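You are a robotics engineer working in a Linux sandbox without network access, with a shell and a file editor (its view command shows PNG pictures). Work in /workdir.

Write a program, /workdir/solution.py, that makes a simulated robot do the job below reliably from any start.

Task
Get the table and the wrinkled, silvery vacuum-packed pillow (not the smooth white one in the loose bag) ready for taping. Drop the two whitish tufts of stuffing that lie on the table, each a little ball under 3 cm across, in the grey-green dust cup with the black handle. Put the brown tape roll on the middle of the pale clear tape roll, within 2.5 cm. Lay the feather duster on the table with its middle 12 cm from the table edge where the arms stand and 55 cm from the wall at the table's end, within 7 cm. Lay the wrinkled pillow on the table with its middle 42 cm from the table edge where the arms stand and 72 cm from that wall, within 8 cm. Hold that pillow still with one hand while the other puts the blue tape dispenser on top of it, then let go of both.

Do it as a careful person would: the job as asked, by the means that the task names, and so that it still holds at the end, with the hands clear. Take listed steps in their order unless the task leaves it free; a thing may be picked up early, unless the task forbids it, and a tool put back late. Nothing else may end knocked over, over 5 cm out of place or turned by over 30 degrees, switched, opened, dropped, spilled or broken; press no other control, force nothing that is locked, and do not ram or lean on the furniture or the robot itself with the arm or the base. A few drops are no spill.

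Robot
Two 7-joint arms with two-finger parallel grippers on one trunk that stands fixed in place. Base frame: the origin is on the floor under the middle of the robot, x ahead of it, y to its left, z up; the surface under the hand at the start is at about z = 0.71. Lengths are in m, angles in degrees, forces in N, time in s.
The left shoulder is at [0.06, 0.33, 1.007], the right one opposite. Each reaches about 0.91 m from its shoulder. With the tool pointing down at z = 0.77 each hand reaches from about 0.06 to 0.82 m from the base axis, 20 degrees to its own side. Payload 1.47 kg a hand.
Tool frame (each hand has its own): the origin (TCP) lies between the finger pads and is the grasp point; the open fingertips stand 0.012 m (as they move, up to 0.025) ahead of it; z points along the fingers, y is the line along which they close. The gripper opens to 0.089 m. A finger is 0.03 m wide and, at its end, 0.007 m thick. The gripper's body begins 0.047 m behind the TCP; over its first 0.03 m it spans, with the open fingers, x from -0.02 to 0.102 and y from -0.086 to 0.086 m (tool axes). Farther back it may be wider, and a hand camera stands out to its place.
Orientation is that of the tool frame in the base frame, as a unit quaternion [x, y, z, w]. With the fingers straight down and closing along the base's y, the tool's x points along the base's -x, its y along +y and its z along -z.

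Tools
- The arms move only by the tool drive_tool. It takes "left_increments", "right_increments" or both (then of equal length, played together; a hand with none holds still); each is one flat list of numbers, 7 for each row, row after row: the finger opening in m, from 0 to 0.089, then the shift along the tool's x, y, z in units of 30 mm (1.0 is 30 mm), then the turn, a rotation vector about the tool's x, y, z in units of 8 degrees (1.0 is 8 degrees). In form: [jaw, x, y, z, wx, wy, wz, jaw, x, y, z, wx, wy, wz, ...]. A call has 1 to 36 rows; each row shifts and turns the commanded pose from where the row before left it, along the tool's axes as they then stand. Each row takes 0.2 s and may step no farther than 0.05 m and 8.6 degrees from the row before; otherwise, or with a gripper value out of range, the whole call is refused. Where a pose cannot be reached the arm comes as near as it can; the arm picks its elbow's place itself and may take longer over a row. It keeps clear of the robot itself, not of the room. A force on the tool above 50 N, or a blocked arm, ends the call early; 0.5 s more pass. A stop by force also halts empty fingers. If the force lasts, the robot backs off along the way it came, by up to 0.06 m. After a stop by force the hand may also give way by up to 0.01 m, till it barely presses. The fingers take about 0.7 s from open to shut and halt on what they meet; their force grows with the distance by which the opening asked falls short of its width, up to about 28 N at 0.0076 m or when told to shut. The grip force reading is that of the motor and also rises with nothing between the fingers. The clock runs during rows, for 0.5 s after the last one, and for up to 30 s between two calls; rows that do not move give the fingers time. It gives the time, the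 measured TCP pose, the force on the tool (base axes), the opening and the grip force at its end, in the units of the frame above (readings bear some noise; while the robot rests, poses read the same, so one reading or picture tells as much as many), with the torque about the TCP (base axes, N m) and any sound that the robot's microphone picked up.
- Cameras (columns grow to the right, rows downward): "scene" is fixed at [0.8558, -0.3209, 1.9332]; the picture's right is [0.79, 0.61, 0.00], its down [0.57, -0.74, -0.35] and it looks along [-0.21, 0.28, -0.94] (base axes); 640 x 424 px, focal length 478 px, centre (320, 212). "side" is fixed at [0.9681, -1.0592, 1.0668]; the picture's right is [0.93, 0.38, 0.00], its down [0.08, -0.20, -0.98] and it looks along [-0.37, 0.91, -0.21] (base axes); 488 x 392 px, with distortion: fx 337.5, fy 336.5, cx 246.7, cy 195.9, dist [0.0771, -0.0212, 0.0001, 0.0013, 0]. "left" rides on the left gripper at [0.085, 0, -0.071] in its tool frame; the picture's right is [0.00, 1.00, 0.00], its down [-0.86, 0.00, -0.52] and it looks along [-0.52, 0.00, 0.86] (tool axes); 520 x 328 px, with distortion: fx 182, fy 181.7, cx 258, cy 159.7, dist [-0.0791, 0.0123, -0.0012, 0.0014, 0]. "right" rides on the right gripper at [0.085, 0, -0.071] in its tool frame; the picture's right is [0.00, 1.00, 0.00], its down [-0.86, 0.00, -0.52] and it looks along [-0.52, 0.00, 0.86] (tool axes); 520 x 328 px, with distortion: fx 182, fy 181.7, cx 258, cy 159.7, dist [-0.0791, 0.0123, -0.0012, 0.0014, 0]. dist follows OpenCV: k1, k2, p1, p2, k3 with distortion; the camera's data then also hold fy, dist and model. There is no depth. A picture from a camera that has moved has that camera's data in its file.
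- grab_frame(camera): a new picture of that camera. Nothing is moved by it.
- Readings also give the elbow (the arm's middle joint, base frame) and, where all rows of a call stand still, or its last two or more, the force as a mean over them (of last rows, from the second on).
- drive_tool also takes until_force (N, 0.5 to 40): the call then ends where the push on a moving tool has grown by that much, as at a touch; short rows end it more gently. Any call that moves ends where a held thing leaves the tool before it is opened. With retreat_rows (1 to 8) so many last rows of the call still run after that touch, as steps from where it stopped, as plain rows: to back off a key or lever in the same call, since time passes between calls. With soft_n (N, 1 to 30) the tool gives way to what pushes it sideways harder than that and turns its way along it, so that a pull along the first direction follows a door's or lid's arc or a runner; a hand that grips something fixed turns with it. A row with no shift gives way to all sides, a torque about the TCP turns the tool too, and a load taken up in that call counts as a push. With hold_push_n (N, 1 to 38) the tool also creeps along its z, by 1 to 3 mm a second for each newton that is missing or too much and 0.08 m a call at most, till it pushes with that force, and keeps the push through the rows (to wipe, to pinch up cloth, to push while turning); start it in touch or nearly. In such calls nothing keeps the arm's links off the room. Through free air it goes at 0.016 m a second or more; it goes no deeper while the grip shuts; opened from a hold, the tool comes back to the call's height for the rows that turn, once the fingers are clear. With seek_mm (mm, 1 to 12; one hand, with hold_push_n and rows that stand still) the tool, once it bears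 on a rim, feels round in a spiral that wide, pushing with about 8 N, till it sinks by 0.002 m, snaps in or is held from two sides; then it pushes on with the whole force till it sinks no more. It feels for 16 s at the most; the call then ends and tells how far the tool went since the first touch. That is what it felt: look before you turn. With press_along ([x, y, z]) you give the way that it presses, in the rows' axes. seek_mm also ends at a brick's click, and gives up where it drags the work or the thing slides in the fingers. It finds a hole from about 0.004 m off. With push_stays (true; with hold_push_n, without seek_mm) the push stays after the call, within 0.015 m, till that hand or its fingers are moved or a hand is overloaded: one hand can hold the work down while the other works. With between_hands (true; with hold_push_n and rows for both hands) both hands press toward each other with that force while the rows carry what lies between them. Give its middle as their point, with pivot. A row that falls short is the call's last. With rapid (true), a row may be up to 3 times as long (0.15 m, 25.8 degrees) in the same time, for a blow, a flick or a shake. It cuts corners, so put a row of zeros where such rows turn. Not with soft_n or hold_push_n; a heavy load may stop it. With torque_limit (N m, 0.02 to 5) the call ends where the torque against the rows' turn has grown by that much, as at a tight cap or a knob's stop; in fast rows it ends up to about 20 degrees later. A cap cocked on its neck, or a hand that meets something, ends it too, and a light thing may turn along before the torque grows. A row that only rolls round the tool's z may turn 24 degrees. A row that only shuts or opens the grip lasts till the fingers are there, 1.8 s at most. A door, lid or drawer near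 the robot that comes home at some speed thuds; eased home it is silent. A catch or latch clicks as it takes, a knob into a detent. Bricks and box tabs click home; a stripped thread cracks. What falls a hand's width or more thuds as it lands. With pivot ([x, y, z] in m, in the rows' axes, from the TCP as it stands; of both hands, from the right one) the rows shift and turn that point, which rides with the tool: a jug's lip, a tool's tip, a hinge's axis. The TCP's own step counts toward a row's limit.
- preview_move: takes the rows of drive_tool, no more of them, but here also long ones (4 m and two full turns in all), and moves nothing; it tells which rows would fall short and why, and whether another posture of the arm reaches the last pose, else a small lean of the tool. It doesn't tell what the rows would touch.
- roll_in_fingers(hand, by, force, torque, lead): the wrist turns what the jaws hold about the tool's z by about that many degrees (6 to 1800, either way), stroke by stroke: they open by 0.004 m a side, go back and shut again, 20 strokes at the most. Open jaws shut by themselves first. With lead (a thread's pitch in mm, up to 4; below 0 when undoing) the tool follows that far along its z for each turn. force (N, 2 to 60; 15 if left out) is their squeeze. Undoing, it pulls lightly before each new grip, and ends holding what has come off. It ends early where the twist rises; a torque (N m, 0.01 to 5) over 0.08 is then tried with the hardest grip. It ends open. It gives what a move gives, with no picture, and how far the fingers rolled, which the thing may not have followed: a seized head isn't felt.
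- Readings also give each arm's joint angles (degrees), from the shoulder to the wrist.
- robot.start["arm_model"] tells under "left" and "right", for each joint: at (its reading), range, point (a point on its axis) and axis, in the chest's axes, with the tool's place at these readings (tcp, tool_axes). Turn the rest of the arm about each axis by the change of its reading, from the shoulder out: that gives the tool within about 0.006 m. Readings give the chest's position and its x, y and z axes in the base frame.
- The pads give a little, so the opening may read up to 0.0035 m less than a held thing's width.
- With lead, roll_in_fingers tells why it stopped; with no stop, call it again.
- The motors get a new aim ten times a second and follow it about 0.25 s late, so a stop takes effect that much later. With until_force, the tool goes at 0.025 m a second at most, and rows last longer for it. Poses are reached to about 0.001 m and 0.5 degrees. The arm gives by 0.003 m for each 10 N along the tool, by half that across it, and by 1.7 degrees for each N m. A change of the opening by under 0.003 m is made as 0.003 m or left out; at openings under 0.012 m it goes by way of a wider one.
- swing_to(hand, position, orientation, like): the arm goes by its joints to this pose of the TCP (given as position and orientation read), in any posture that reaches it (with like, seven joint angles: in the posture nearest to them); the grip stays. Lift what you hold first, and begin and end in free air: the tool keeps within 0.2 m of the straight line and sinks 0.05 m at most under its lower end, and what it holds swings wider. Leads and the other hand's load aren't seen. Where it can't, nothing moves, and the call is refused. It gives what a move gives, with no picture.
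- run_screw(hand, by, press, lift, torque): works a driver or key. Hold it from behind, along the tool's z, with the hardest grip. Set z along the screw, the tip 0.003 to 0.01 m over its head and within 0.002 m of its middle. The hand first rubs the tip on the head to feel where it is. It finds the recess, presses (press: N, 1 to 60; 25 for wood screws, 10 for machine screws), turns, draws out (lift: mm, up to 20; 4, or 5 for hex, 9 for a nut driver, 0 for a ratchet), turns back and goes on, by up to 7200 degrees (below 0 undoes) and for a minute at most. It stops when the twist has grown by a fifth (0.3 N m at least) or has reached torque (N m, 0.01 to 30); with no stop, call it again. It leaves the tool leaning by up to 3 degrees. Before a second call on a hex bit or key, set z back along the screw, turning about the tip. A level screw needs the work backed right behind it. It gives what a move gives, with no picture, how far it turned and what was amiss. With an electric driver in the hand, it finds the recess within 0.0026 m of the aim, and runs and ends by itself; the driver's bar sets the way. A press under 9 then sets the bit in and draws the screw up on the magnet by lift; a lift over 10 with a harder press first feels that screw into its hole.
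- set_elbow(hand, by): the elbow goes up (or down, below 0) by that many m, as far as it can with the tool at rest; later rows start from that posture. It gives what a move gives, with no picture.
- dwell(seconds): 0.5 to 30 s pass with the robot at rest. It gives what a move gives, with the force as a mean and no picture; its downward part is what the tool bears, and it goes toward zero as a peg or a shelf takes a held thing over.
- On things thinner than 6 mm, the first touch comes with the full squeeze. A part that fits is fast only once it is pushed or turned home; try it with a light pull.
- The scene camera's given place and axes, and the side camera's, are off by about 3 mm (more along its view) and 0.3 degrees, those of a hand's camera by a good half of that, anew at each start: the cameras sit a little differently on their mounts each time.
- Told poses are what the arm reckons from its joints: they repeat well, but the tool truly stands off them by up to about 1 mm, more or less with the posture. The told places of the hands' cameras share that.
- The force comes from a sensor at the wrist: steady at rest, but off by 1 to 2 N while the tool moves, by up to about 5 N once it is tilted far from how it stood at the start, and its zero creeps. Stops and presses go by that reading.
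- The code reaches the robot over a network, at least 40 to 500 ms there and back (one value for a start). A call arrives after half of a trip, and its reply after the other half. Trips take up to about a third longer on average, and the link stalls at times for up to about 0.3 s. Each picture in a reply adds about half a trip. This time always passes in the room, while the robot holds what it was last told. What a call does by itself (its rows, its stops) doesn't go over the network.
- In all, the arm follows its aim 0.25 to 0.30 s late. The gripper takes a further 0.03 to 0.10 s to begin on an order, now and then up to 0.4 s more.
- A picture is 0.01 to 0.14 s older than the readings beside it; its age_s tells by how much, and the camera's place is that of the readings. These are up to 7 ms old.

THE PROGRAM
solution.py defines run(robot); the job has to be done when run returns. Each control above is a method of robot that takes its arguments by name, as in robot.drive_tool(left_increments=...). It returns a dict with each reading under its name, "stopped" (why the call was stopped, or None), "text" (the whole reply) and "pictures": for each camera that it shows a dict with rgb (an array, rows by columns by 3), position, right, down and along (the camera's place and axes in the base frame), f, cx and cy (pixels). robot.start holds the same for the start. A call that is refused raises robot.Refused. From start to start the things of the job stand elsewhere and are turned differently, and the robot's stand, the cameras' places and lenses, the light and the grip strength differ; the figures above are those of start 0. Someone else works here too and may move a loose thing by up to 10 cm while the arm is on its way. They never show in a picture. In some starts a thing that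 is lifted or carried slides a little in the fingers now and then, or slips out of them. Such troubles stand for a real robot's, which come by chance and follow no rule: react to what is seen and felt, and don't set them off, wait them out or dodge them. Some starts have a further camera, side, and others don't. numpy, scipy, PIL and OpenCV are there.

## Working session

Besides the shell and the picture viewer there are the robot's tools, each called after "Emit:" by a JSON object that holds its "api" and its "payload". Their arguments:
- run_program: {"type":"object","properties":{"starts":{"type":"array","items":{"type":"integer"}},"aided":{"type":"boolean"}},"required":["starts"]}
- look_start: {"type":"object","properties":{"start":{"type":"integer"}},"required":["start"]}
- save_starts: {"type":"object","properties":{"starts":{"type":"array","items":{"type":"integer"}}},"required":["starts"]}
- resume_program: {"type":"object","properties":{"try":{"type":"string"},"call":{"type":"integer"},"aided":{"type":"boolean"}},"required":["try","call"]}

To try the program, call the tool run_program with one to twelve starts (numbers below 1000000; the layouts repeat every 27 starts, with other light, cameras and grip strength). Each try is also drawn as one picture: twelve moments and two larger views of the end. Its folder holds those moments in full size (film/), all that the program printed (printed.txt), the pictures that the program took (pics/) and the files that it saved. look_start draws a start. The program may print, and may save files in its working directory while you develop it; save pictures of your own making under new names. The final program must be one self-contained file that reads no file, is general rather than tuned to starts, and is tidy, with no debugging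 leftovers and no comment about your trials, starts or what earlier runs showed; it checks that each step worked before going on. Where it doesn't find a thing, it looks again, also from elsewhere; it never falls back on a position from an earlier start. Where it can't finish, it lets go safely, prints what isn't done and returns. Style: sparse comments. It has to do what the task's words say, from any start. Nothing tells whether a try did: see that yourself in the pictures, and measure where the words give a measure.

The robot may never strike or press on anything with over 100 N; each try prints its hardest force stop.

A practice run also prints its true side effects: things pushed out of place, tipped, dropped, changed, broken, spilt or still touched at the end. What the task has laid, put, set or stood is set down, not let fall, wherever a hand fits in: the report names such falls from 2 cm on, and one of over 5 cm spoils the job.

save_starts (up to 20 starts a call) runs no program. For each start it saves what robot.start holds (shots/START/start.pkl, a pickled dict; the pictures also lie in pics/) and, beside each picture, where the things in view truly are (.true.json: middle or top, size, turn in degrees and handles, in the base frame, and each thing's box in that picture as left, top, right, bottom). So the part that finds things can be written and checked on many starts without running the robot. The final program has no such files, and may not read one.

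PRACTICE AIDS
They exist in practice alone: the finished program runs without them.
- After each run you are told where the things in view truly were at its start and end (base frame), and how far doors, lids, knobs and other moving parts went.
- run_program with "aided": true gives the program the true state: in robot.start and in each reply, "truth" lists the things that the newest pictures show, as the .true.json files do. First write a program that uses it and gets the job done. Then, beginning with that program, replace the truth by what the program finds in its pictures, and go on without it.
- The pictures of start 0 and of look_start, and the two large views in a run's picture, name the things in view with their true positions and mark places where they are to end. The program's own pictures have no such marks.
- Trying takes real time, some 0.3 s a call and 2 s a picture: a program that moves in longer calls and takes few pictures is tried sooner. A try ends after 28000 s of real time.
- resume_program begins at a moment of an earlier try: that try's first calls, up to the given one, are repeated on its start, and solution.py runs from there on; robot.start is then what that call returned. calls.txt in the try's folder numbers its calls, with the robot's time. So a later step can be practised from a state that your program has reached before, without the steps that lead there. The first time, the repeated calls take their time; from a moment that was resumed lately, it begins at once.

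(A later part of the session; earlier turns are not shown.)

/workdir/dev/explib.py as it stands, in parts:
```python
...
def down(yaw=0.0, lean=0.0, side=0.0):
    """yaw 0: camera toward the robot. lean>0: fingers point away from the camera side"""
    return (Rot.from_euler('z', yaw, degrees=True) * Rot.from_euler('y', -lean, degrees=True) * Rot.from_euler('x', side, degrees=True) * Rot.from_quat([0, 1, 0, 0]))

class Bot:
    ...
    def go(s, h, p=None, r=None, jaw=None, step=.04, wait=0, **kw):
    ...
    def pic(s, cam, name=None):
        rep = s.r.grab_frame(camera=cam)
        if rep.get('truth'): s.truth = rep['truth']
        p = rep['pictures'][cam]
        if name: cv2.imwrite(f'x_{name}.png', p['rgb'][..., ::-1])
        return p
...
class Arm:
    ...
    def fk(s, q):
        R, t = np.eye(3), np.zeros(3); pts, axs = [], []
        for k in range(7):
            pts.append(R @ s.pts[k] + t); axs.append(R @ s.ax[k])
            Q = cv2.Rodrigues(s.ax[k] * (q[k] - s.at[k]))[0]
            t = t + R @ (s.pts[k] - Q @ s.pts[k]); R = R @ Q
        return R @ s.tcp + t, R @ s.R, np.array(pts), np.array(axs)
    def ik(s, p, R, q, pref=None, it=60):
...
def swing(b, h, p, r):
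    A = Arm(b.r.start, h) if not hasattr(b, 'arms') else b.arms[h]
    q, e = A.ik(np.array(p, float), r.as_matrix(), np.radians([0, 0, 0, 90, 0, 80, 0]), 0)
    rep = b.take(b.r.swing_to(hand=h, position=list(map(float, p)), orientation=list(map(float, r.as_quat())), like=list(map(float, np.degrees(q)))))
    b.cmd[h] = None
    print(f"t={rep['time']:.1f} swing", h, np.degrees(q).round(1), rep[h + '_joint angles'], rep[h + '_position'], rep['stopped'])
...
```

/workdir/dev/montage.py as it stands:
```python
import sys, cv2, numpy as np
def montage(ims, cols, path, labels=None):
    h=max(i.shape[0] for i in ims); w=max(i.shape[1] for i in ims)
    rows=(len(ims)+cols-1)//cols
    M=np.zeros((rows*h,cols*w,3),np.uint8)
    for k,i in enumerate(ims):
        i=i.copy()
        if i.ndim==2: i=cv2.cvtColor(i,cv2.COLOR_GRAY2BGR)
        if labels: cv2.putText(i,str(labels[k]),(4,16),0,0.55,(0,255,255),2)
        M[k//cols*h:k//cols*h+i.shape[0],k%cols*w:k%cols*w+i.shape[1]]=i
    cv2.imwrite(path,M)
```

View /workdir/view/a.png

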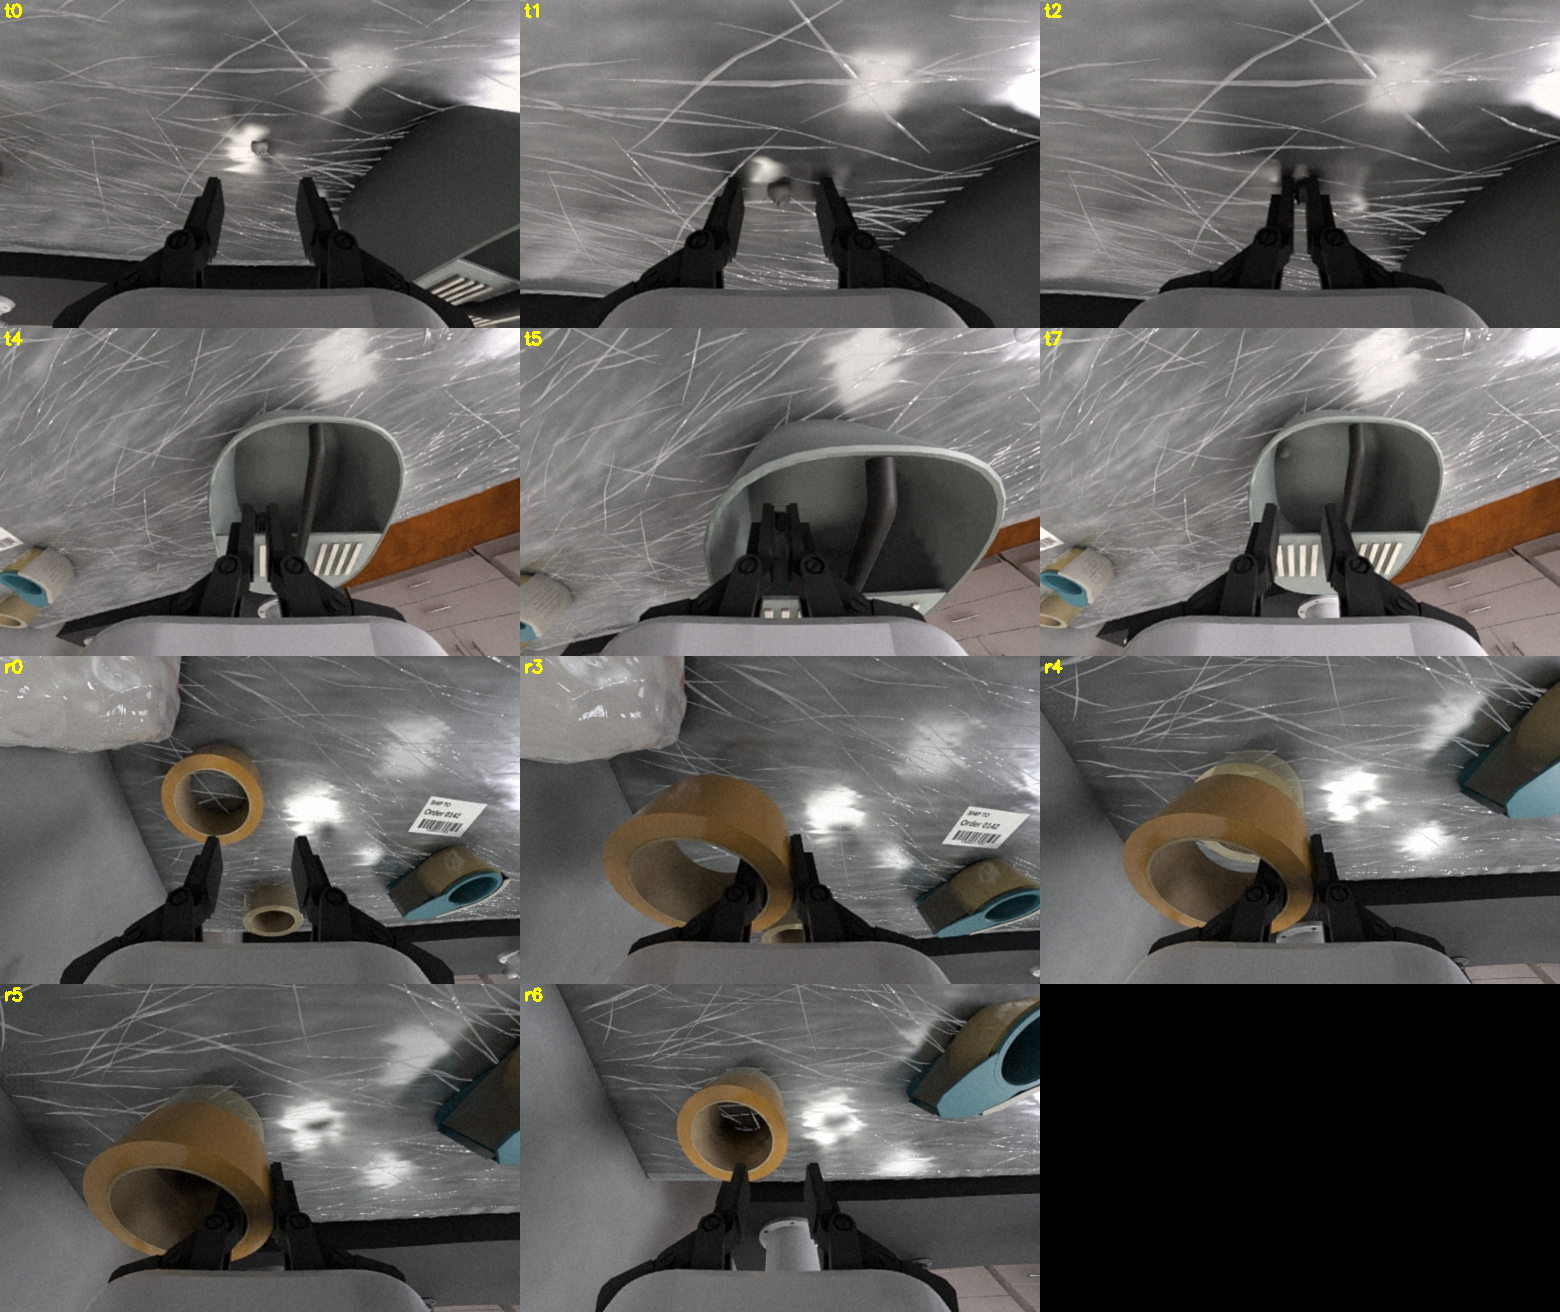

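```bash
cd /workdir
cat > dev/e5.py <<'EOF'
def run(robot):
    b = Bot(robot)
    swing(b, 'left', [0.45, 0.33, 1.0], down(180))
    swing(b, 'right', [0.45, -0.33, 1.0], down(180))
    json.dump(b.truth, open('truth.json', 'w'))
    def ring(h, c, name, z, yaws, d=.05):
        for k, y in enumerate(yaws):
            R = down(y, -10)
            b.go(h, np.array([c[0], c[1], z]) - d * R.as_matrix()[:, 0] * [1, 1, 0], R); b.pic(h, f'{name}{k}')
    b.go('right', [0.4, -0.4, 1.0], down(180))
    ring('right', (0.353, -0.454), 'cup', .92, (90, 150, 210, 270))
    b.go('right', [0.4, -0.4, 1.0], down(180))
    ring('left', (0.38, 0.118), 'disp', .83, (70, 130, 190, 240))
    for k, p in enumerate([(.38, .0), (.28, .118), (.5, .118)]):
        b.go('left', [*p, .83], down(180)); b.pic('left', f'dispside{k}')
    b.go('left', [0.5, 0.3, 1.0], down(180))
    b.go('left', [0.8, 0.33, 1.0], down(180, -35)); b.pic('left', 'du0')
    b.go('left', [0.88, 0.33, .9], down(180, -45)); b.pic('left', 'du1')
    b.go('left', [0.8, 0.1, 1.0], down(160, -35)); b.pic('left', 'du2')
    b.go('left', [0.5, 0.3, 1.0], down(180))
    b.go('right', [0.78, -0.1, 1.0], down(180, -33)); b.pic('right', 'p0')
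    b.go('right', [0.78, -0.25, 1.0], down(180, -33)); b.pic('right', 'p1')
EOF
cat dev/explib.py dev/e5.py > solution.py
```

```text
(no output)
```

Emit:
{"api": "run_program", "payload": {"starts": [27], "aided": true}}

```text
start 27: the program ran to its end; ended at 66 s after 38 calls; force stops 0; side effects: none; picture: runs/008_start27/film.png
truly, at the start (base frame, m): stuffing tuft middle [0.405, -0.268, 0.715], turned 31.0 degrees; dust cup middle [0.353, -0.454, 0.771], turned 63.0 degrees; stuffing tuft middle [0.658, -0.406, 0.715], turned -114.0 degrees; packing tape roll middle [0.55, 0.468, 0.734], turned 0.0 degrees; packing tape roll middle [0.322, 0.398, 0.734], turned -9.0 degrees; feather duster middle [0.93, 0.386, 0.727], turned -170.0 degrees; packing table back strip top [0.315, -0.25, 0.71], turned 90.0 degrees; vacuum-packed pillow middle [0.82, -0.059, 0.74]; packing table middle [0.64, -0.207, 0.355], turned 90.0 degrees; tape dispenser middle [0.38, 0.118, 0.74], turned 42.0 degrees; packing tape roll middle [0.403, 0.095, 0.74], turned to 0.0 degrees (shut 0.0, open 360.0); tape brake middle [0.377, 0.066, 0.74], turned to -0.0 degrees (shut 0.0, open 2.0); shipping label middle [0.5, 0.14, 0.71], turned -98.0 degrees
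truly, at the end (base frame, m): stuffing tuft middle [0.405, -0.268, 0.715], turned 31.0 degrees; dust cup middle [0.353, -0.454, 0.771], turned 63.0 degrees; stuffing tuft middle [0.658, -0.406, 0.715], turned -114.0 degrees; packing tape roll middle [0.55, 0.468, 0.734], turned 0.0 degrees; packing tape roll middle [0.322, 0.398, 0.734], turned -9.0 degrees; feather duster middle [0.93, 0.386, 0.727], turned -170.0 degrees; packing table back strip top [0.315, -0.25, 0.71], turned 90.0 degrees; vacuum-packed pillow middle [0.82, -0.059, 0.74]; packing table middle [0.64, -0.207, 0.355], turned 90.0 degrees; tape dispenser middle [0.38, 0.118, 0.74], turned 42.0 degrees; shipping label middle [0.5, 0.14, 0.71], turned -98.0 degrees; packing tape roll middle [0.403, 0.095, 0.74], turned to 0.0 degrees (shut 0.0, open 360.0); tape brake middle [0.377, 0.066, 0.74], turned to -0.0 degrees (shut 0.0, open 2.0); bag bundle middle [0.769, 0.548, 0.78]
truly, parts that move: packing tape roll turns from 0 (shut) to 360 (open) degrees: 0 at the start, 0 to 0 on the way, 0 at the end; tape brake turns from 0 (shut) to 2 (open) degrees: -0 at the start, -0 to -0 on the way, -0 at the end
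0.83  ] at [0.349  0.1558 0.8296] rot err 0.18 F [-0.3, -0.4, 0.2] T [0.06, -0.03, 0.01] w 0.0888 g 0.1 J [22.2, -16.4, 9.2, 162.4, 13.6, 25.0, -30.6] stop None pics []
t=34.5 left to [0.3315 0.1094 0.83  ] at [0.3323 0.1091 0.83  ] rot err 0.15 F [0.3, -0.4, 0.5] T [0.04, 0.05, 0.02] w 0.0888 g 0.0 J [2.7, -15.6, 41.9, 157.4, 4.8, 28.6, 50.2] stop None pics []
t=37.2 left to [0.3554 0.0754 0.83  ] at [0.3565 0.0758 0.8294] rot err 0.15 F [-0.2, 0.0, 0.1] T [0.01, -0.02, -0.01] w 0.0888 g 0.0 J [-13.7, 0.5, 58.3, 141.6, -15.2, 41.9, 116.4] stop None pics []
t=40.2 left to [0.38 0.   0.83] at [0.3812 0.0005 0.8292] rot err 0.43 F [0.2, -0.1, 0.0] T [0.01, 0.03, 0.01] w 0.0888 g 0.0 J [-14.3, 21.3, 61.5, 128.0, -27.0, 45.1, 65.6] stop None pics []
t=42.4 left to [0.28  0.118 0.83 ] at [0.2803 0.1185 0.8291] rot err 0.28 F [-0.4, 0.0, -0.1] T [0.01, -0.04, 0.01] w 0.0888 g 0.1 J [-81.6, 30.8, 121.0, 158.3, -37.9, 45.6, 72.2] stop None pics []
t=44.9 left to [0.5   0.118 0.83 ] at [0.5012 0.1185 0.8293] rot err 0.40 F [0.0, -0.6, 0.2] T [0.07, 0.01, 0.01] w 0.0888 g 0.1 J [-32.5, 29.8, 61.9, 120.8, -34.9, 50.1, 50.4] stop None pics []
t=47.6 left to [0.5 0.3 1. ] at [0.5005 0.3001 1.0003] rot err 0.28 F [0.1, 0.0, 0.2] T [0.01, 0.03, -0.01] w 0.0888 g 0.1 J [-95.4, 25.1, 109.8, 117.6, -24.8, 72.9, 24.1] stop None pics []
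t=50.1 left to [0.8  0.33 1.  ] at [0.8004 0.3313 1.0003] rot err 0.46 F [-0.4, -0.3, 0.2] T [0.05, -0.05, 0.03] w 0.0888 g 0.1 J [-38.0, 43.2, 54.3, 80.8, -51.2, 41.8, 27.5] stop None pics []
t=52.4 left to [0.88 0.33 0.9 ] at [0.8808 0.3314 0.8993] rot err 0.27 F [-0.5, -0.7, -0.5] T [0.07, -0.07, 0.08] w 0.0888 g 0.0 J [-25.6, 61.4, 41.5, 65.5, -66.3, 25.1, 35.6] stop None pics []
t=55.1 left to [0.8 0.1 1. ] at [0.8006 0.1021 0.9987] rot err 0.65 F [-0.1, -0.2, 0.1] T [0.04, 0.01, 0.02] w 0.0888 g 0.1 J [-15.6, 51.3, 55.2, 68.6, -53.7, 46.1, 22.1] stop None pics []
t=58.6 left to [0.5 0.3 1. ] at [0.5007 0.3008 0.9992] rot err 0.41 F [-0.1, -0.1, 0.0] T [0.02, -0.01, 0.0] w 0.0888 g 0.1 J [-94.7, 26.0, 109.4, 117.8, -25.9, 72.9, 24.8] stop None pics []
t=62.9 right to [ 0.78 -0.1   1.  ] at [ 0.7784 -0.0991  1.0021] rot err 0.44 F [0.1, -0.5, -0.4] T [0.07, -0.01, 0.04] w 0.0888 g 0.0 J [26.2, 35.8, -8.8, 74.4, -8.9, 39.0, 25.7] stop None pics []
t=64.9 right to [ 0.78 -0.25  1.  ] at [ 0.7782 -0.247   1.0009] rot err 0.52 F [0.3, -0.5, -0.3] T [0.08, 0.03, 0.05] w 0.0888 g 0.0 J [11.6, 27.7, -5.4, 87.7, -2.1, 31.8, 8.8] stop None pics []
```

```bash
cd /workdir; cat > dev/vis.py <<'EOF'
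import sys,glob,json; sys.path.insert(0,'/workdir/dev')
from montage import *
np.set_printoptions(precision=4, suppress=True, linewidth=200)
def loadpic(path):
    p=json.load(open(path[:-4]+'.json')); p={k:(np.array(v) if isinstance(v,list) else v) for k,v in p.items()}
    p['rgb']=cv2.imread(path)[...,::-1].copy(); p['name']=path.split('/')[-1][:-4]; return p
def proj(p,P):
    d=np.asarray(P,float)-p['position']; z=d@p['along']; x=d@p['right']/z; y=d@p['down']/z
    if 'dist' in p:
        k1,k2,p1,p2,k3=p['dist']; r=x*x+y*y; s=1+r*(k1+r*(k2+r*k3))
        x,y=x*s+2*p1*x*y+p2*(r+2*x*x), y*s+p1*(r+2*y*y)+2*p2*x*y
    return p['f']*x+p['cx'], p.get('fy',p['f'])*y+p['cy']
def local(p,c,yaw,z,half,res):
    """image columns = local u, rows = -local v"""
    a=np.radians(yaw); u=np.array([np.cos(a),np.sin(a),0]); v=np.array([-np.sin(a),np.cos(a),0])
    s=np.arange(-half[0],half[0],res); t=-np.arange(-half[1],half[1],res)
    P=np.array([c[0],c[1],z])+s[None,:,None]*u+t[:,None,None]*v
    X,Y=proj(p,P)
    return cv2.remap(p['rgb'][...,::-1],X.astype('f4'),Y.astype('f4'),cv2.INTER_CUBIC)
def grid(im,half,res,step):
    im=im.copy()
    for k in range(-30,31):
        col=(0,0,255) if k==0 else (0,255,255)
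        for j in range(-30,31):
            cv2.circle(im,(int(round((half[0]+k*step)/res)),int(round((half[1]+j*step)/res))),1,(0,0,255) if k==0 or j==0 else (0,255,255),-1)
    return im
EOF
python3 - <<'EOF'
exec(open('dev/vis.py').read())
run=sorted(glob.glob('runs/*'))[-1]
P=[loadpic(f) for f in sorted(glob.glob(run+'/pics/*.png')) if '000_' not in f]
print([p['name'] for p in P])
ims=[grid(local(p,(0.38,0.118),42,.77,(.06,.09),.0003),(.06,.09),.0003,.01) for p in P[4:8]]
ims+=[cv2.resize(p['rgb'][20:260,160:360,::-1],None,fx=2,fy=2,interpolation=cv2.INTER_CUBIC) for p in P[4:8:3]]
ims+=[grid(local(p,(0.38,0.118),42,.74,(.06,.09),.0003),(.06,.09),.0003,.01) for p in P[8:10]]
montage(ims,4,'view/a.png')
EOF
```

```text
['006_right', '009_right', '012_right', '014_right', '018_left', '021_left', '023_left', '026_left', '028_left', '031_left', '033_left', '037_left', '039_left', '042_left', '046_right', '049_right']
```

View /workdir/view/a.png

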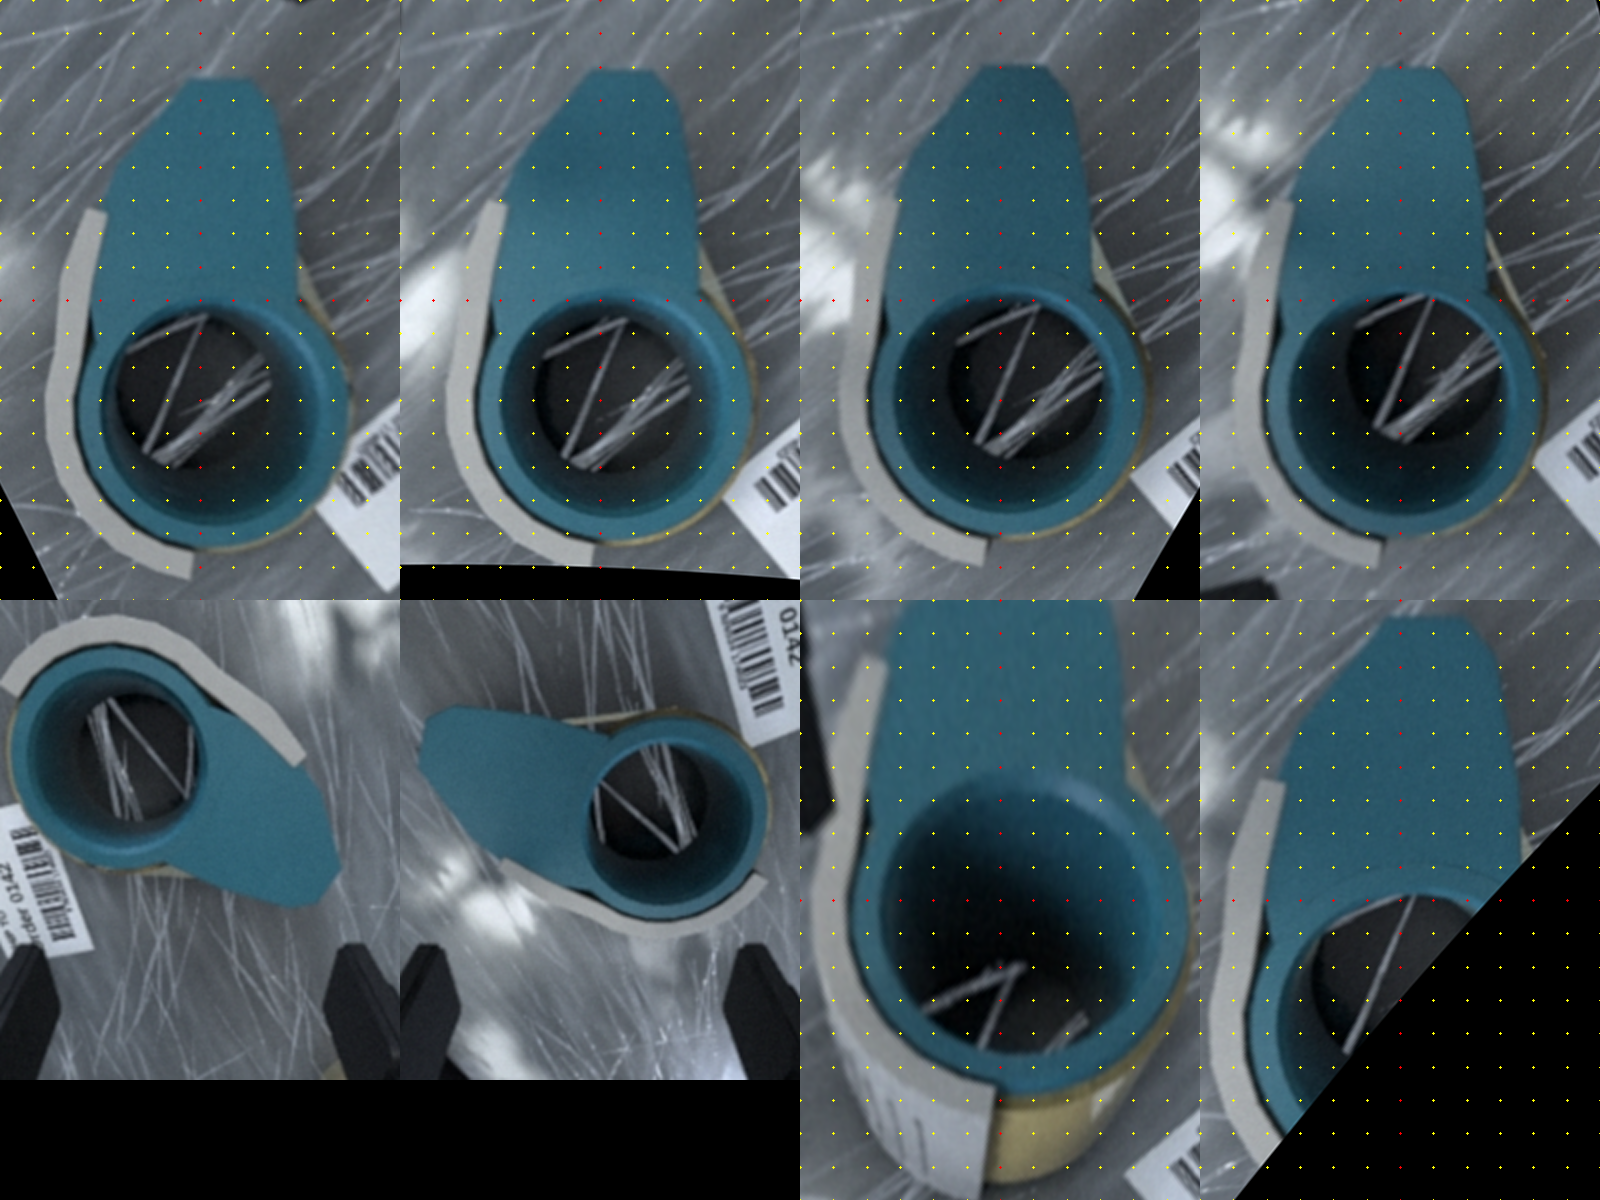

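```bash
cd /workdir
python3 - <<'EOF'
exec(open('dev/explib.py').read())
import re
st=pickle.load(open('shots/27/start.pkl','rb'))
A=Arm(st,'left')
L=[l for l in open('runs/008_start27/printed.txt') if ' left to' in l]
Q=[np.radians(eval(re.search(r'J (\[.*?\])',l).group(1))) for l in L]
Q=[np.radians([0.7,-16.3,-.6,128.2,-.4,68.2,.4])]+Q
for a,b in zip(Q,Q[1:]):
    p0,R0=A.fk(a)[:2]; p1,R1=A.fk(b)[:2]; rv=Rot.from_matrix(R0.T@R1).as_rotvec(); q=a
    for s in np.linspace(0,1,30): q,e=A.ik(p0+(p1-p0)*s,R0@Rot.from_rotvec(rv*s).as_matrix(),q,None,3)
    print(np.degrees(b).round(0),np.degrees(q).round(0),A.fk(b)[2][3].round(2))
exec(open('dev/vis.py').read())
P=[loadpic(f) for f in sorted(glob.glob('runs/008_start27/pics/*.png')) if '000_' not in f]
h=(.1,.125)
ims=[grid(local(p,(0.353,-0.454),63,z,h,.0005),h,.0005,.02) for z in (.81,.83) for p in P[0:4]]
montage(ims,4,'view/a.png')
EOF
```

```text
[  28.   -4.   -6.  147.   16.   38. -100.] [  26.   -4.   -4.  147.   16.   38. -100.] [0.09 0.32 1.3 ]
[ 22. -16.   9. 162.  14.  25. -31.] [ 22. -16.   9. 162.  14.  25. -31.] [0.03 0.33 1.3 ]
[  3. -16.  42. 157.   5.  29.  50.] [  5. -15.  40. 157.   3.  29.  51.] [0.02 0.3  1.3 ]
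[-14.   0.  58. 142. -15.  42. 116.] [-14.   1.  59. 142. -15.  42. 116.] [0.1  0.29 1.3 ]
[-14.  21.  62. 128. -27.  45.  66.] [-14.  21.  61. 128. -27.  45.  65.] [0.2  0.32 1.27]
[-82.  31. 121. 158. -38.  46.  72.] [-84.  29. 123. 159. -35.  44.  70.] [0.12 0.45 1.27]
[-32.  30.  62. 121. -35.  50.  50.] [-33.  31.  63. 121. -36.  51.  51.] [0.23 0.38 1.25]
[-95.  25. 110. 118. -25.  73.  24.] [-96.  25. 110. 118. -24.  73.  24.] [0.1  0.44 1.28]
[-38.  43.  54.  81. -51.  42.  28.] [-39.  44.  56.  81. -53.  42.  28.] [0.26 0.43 1.2 ]
[-26.  61.  42.  66. -66.  25.  36.] [-25.  61.  41.  66. -66.  25.  35.] [0.32 0.42 1.11]
[-16.  51.  55.  69. -54.  46.  22.] [-16.  52.  56.  69. -55.  47.  22.] [0.31 0.35 1.17]
[-95.  26. 109. 118. -26.  73.  25.] [-97.  23. 110. 118. -23.  72.  23.] [0.1  0.45 1.28]
```

View /workdir/view/a.png

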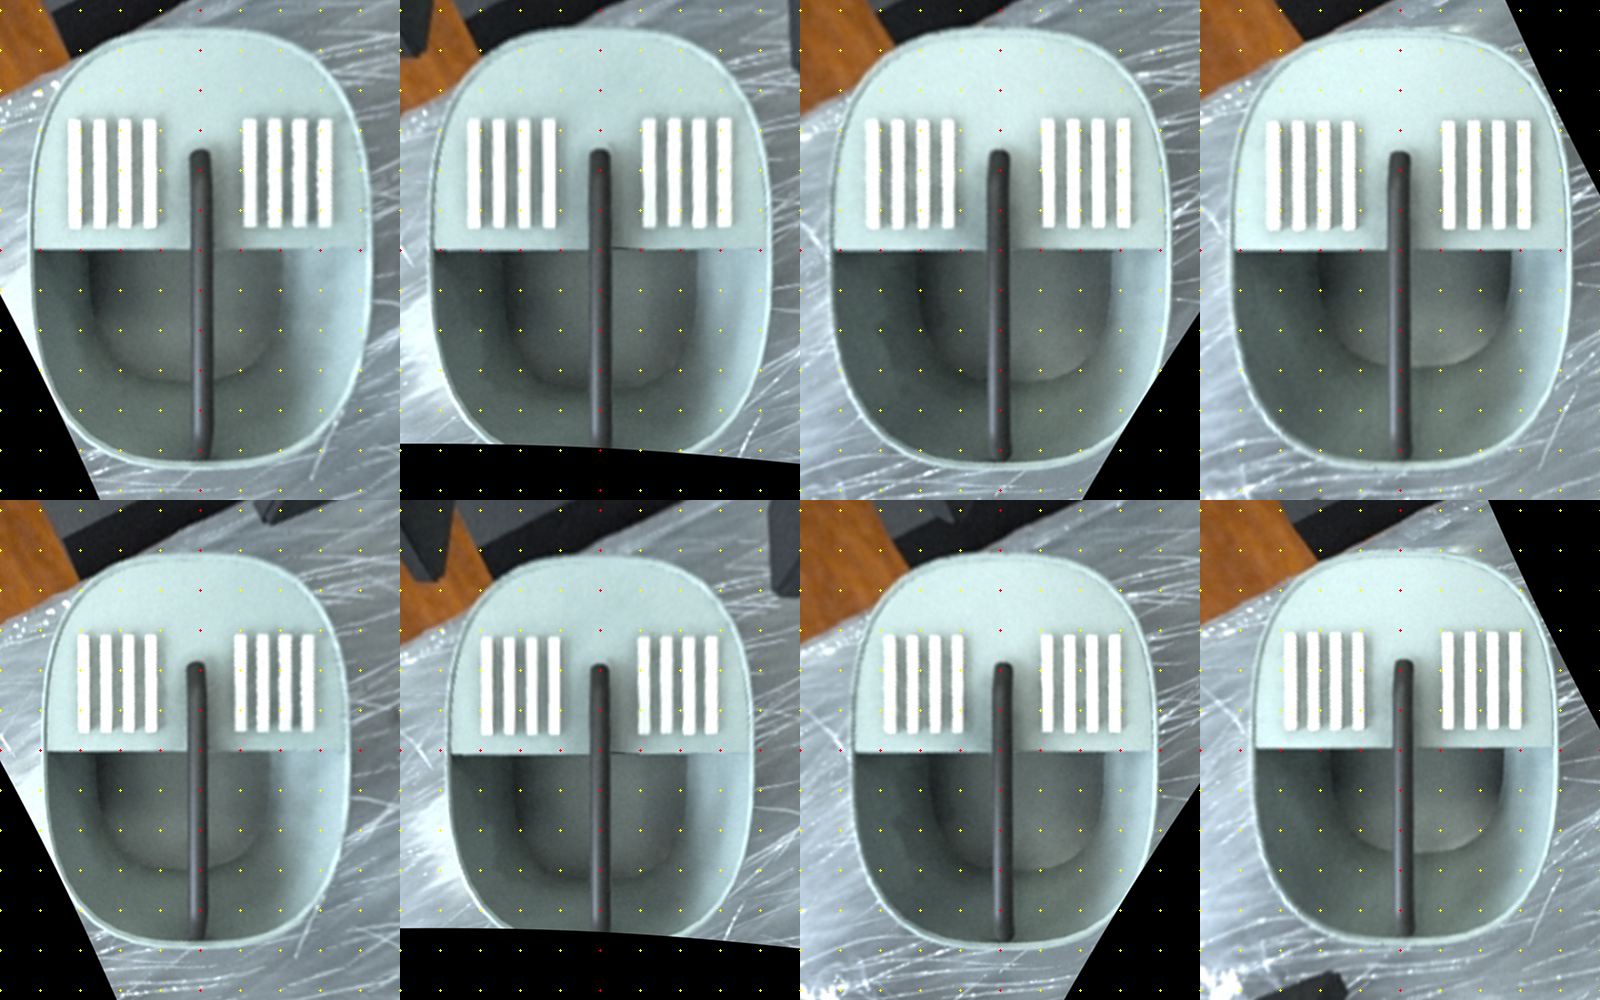

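```bash
cd /workdir
python3 - <<'EOF'
exec(open('dev/vis.py').read())
P=[loadpic(f) for f in sorted(glob.glob('runs/008_start27/pics/*.png')) if '000_' not in f]
h=(.25,.08)
ims=[grid(local(p,(0.93,0.386),10,.73,h,.0007),h,.0007,.02) for p in P[11:13]]
h=(.38,.2)
ims2=[grid(local(p,(0.82,-0.059),90,.75,h,.00107),h,.00107,.04) for p in P[14:16]]
montage(ims+ims2,2,'view/a.png')
EOF
```

```text
(no output)
```

View /workdir/view/a.png

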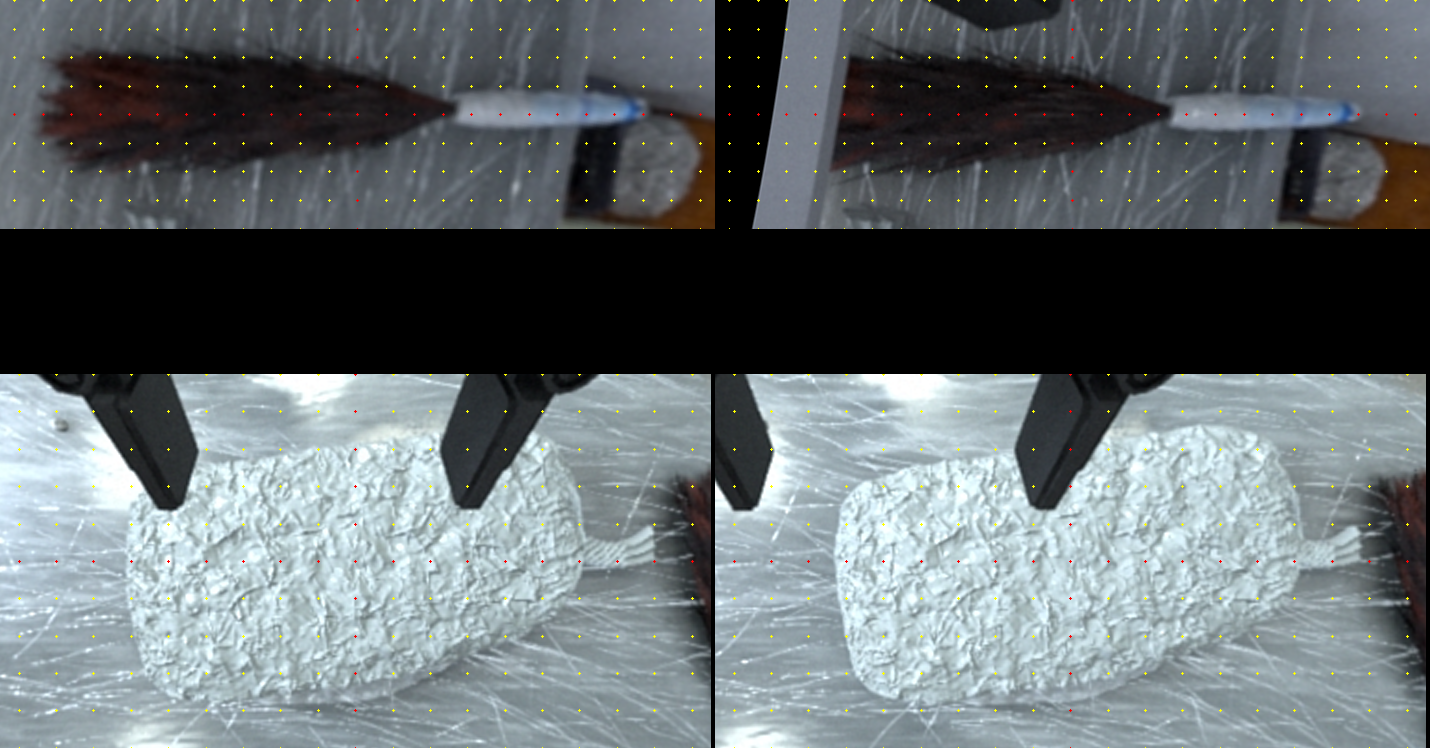

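```bash
cd /workdir
mkdir -p src; cat > src/10_head.py <<'EOF'
"""Readies the packing table: tufts into the cup, roll on roll, duster and pillow laid, dispenser on the pillow."""
import cv2
import numpy as np
from scipy import ndimage
from scipy.spatial.transform import Rotation

TABLE = 0.71


class Failed(Exception):
    """A step cannot be finished."""


class Slipped(Exception):
    """The carried thing has left the fingers."""


def wrap(angle):
    return (angle + 180.0) % 360.0 - 180.0


def heading(angle):
    return np.array([np.cos(np.radians(angle)), np.sin(np.radians(angle))])


def bearing(vector):
    return float(np.degrees(np.arctan2(vector[1], vector[0])))


def turned(points, angle):
    c, s = heading(angle)
    return np.asarray(points, float) @ np.array([[c, s], [-s, c]])


def tool_axes(yaw, lean):
    """Fingers down with the camera toward yaw; lean tips the fingers to the camera's side."""
    (c, s), (a, b) = heading(yaw), heading(lean)
    return np.array([[c * a, s, c * b], [s * a, -c, s * b], [b, 0.0, -a]])


def between(start, end, step=0.035, turn=7.0):
    """Evenly spaced poses (x, y, z, yaw, lean) after start, up to end."""
    gap = np.asarray(end, float) - start
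    count = int(np.ceil(max(np.linalg.norm(gap[:3]) / step, np.hypot(*gap[3:]) / turn, 1)))
    return start + np.outer(np.arange(1, count + 1) / count, gap)


def fingertip(jaw):
    """How far the fingertips stand ahead of the tool point."""
    return float(np.interp(jaw, [0.0, 0.015, 0.03, 0.05, 0.07, 0.089], [0.025, 0.0259, 0.0257, 0.0236, 0.0194, 0.0129]))
EOF
cat > src/20_arm.py <<'EOF'


class Linkage:
    """Kinematics of one arm in the base frame, joint angles in radians."""

    def __init__(self, start, side):
        model = start["arm_model"][side]
        origin, chest = np.array(start["chest position"]), np.array(start["chest axes"]).T
        self.zero, self.range = np.radians(model["at"]), np.radians(model["range"])
        self.points = np.array(model["point"]) @ chest.T + origin
        self.axes = np.array(model["axis"]) @ chest.T
        self.axes /= np.linalg.norm(self.axes, axis=1, keepdims=True)
        self.tcp = chest @ model["tcp"] + origin
        self.tool = Rotation.from_matrix(chest @ np.array(model["tool_axes"]).T).as_matrix()
        self.shoulder = self.points[0]

    def forward(self, joints):
        turn, shift, points, axes = np.eye(3), np.zeros(3), [], []
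        for point, axis, angle in zip(self.points, self.axes, joints - self.zero):
            points.append(turn @ point + shift)
            axes.append(turn @ axis)
            step = cv2.Rodrigues(axis * angle)[0]
            turn, shift = turn @ step, shift + turn @ (point - step @ point)
        return turn @ self.tcp + shift, turn @ self.tool, np.array(points), np.array(axes)

    def solve(self, pose, joints, rounds, upright=0):
        """Least joint motion to the pose; the first `upright` rounds also raise the elbow."""
        goal = tool_axes(*pose[3:])
        for k in range(rounds):
            tcp, tool, points, axes = self.forward(joints)
            error = np.r_[pose[:3] - tcp, 0.3 * cv2.Rodrigues(goal @ tool.T)[0].ravel()]
            jacobian = np.vstack([np.cross(axes, tcp - points).T, 0.3 * axes.T])
            inverse = jacobian.T @ np.linalg.inv(jacobian @ jacobian.T + 1e-5 * np.eye(6))
            step = inverse @ error
            if k < upright:
                step -= (np.eye(7) - inverse @ jacobian) @ (joints * [0, 0, 0.9, 0, 0.05, 0, 0])
            step *= min(1.0, 0.3 / (np.abs(step).max() + 1e-9))
            joints = np.clip(joints + step, self.range[:, 0] + 0.02, self.range[:, 1] - 0.02)
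        return joints, np.linalg.norm(error)

    def azimuth(self, pose):
        return bearing(pose[:2] - self.shoulder[:2])

    def unwound(self, pose):
        pose = np.array(pose, float)
        pose[3] = self.azimuth(pose) + wrap(pose[3] - self.azimuth(pose))
        return pose

    def posture(self, pose):
        """Joint angles with the elbow on top, or None if the pose is not comfortably reached."""
        pose = self.unwound(pose)
        azimuth = self.azimuth(pose)
        guess = np.radians([azimuth * np.sign(self.axes[0, 2]), 10, 0, 110, 0, 60, pose[3] - azimuth])
        joints, error = self.solve(pose, guess, 26, upright=20)
        easy = error < 5e-4 and joints[3] > np.radians(30) and np.abs(joints[[4, 6]]).max() < np.radians(150)
        return joints if easy else None

    def swivel(self, joints):
        """How far the elbow hangs out of the upright plane through shoulder and wrist."""
        points = self.forward(joints)[2]
        across = heading(bearing(points[4] - self.shoulder) + 90)
        return abs((points[3] - self.shoulder)[:2] @ across)


class Hand:
    """Moves one arm through poses (x, y, z, yaw, lean) and keeps its elbow upright."""

    def __init__(self, robot, side, readings):
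        self.robot, self.side, self.readings = robot, side, readings
        self.linkage = Linkage(robot.start, side)
        self.jaw = 0.089
        self.load = None
        self.aim = self.measured()

    def read(self, name):
        return np.array(self.readings[f"{self.side}_{name}"], float)

    def measured(self):
        return self.read("position"), Rotation.from_quat(self.read("orientation")).as_matrix()

    @property
    def joints(self):
        return np.radians(self.read("joint angles"))

    @property
    def width(self):
        return float(self.read("gripper_width"))

    @property
    def pose(self):
        position, axes = self.aim
        yaw = np.degrees(np.arctan2(axes[0, 1], -axes[1, 1]))
        return self.linkage.unwound([*position, yaw, np.degrees(np.arcsin(axes[2, 0]))])

    def note(self, reply):
        self.readings.update(reply)
        if reply["stopped"]:
            self.aim = self.measured()
        if self.load and self.width < self.load.least_width:
            self.load = None
            raise Slipped
        return reply["stopped"]

    def drive(self, poses, **options):
        """Plays one row for each pose; returns why it was stopped, or None."""
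        for first in range(0, len(poses), 36):
            rows = []
            for pose in poses[first:first + 36]:
                (position, axes), goal = self.aim, tool_axes(*pose[3:])
                turn = np.degrees(Rotation.from_matrix(axes.T @ goal).as_rotvec())
                rows += [self.jaw, *(axes.T @ (pose[:3] - position) / 0.03), *(turn / 8)]
                self.aim = np.array(pose[:3]), goal
            stopped = self.note(self.robot.drive_tool(**{f"{self.side}_increments": list(map(float, rows))}, **options))
            if stopped:
                return stopped
        return None

    def swing(self, pose):
        joints = self.linkage.posture(pose)
        if joints is None:
            return False
        axes = tool_axes(*pose[3:])
        try:
            reply = self.robot.swing_to(hand=self.side, position=list(map(float, pose[:3])),
                                        orientation=Rotation.from_matrix(axes).as_quat().tolist(),
                                        like=np.degrees(joints).tolist())
        except self.robot.Refused:
            return False
        self.aim = np.array(pose[:3], float), axes
        return not self.note(reply)

    def move(self, pose, step=0.035):
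        """A straight line through free air, in stages between which the elbow is set upright."""
        pose = self.linkage.unwound(pose)
        setbacks = 0
        while setbacks < 3:
            if self.linkage.swivel(self.joints) > 0.025:
                self.swing(self.pose)
            path, joints = between(self.pose, pose, step), self.joints
            for count, stop in enumerate(path, 1):
                joints = self.linkage.solve(stop, joints, 2)[0]
                if count >= 3 and self.linkage.swivel(joints) > 0.04:
                    break
            stopped = self.drive(path[:count])
            position, axes = self.measured()
            astray = np.linalg.norm(position - self.aim[0]) > 0.003 or np.abs(axes - self.aim[1]).max() > 0.02
            if stopped or astray:
                self.aim = position, axes
                setbacks += 1
            elif count == len(path):
                return True
        return False

    def set_jaw(self, opening):
        self.jaw = opening
        for _ in range(3):
            if not self.drive([self.pose] * 4):
                break
        return self.width
EOF
cat > dev/survey_exp.py <<'EOF'


def run(robot):
    import json
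    R = dict(robot.start)
    L, Rr = Hand(robot, 'left', R), Hand(robot, 'right', R)
    log = {'truth': robot.start.get('truth'), 'shots': []}
    def pic(cam):
        rep = robot.grab_frame(camera=cam)
        log['shots'].append({'cam': cam, **{k: R[k] for k in R if k.startswith(('left_', 'right_'))}})
    Rr.jaw = L.jaw = 0.02
    print(Rr.swing(np.array([.40, -.33, 1.0, 0, 10])), L.swing(np.array([.40, .30, 1.0, 0, 10])))
    def visit(h, poses):
        for p in poses:
            ok = h.move(p); pic(h.side)
            print(h.side, p, ok, R['time'], h.read('joint angles'), round(h.linkage.swivel(h.joints), 3), h.read('elbow')[1])
    visit(Rr, [(.40, -.33, .95, 0, 10), (.40, -.10, .95, 0, 10), (.61, -.10, .95, 0, 22), (.79, -.08, .96, 0, 35), (.81, -.30, .96, 0, 35), (.62, -.32, .95, 0, 22), (.61, -.55, .95, 0, 22), (.40, -.55, .95, 0, 10)])
    visit(L, [(.40, .33, .95, 0, 10), (.40, .11, .95, 0, 10), (.61, .11, .95, 0, 22), (.80, .12, .96, 0, 35), (.83, .33, .98, 0, 35), (.62, .33, .96, 0, 22)])
    L.move((.35, .33, 1.05, 0, 0)); pic('scene')
    json.dump(log, open('log.json', 'w'))
EOF
cat src/10_head.py src/20_arm.py dev/survey_exp.py > solution.py
```

```text
(no output)
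```

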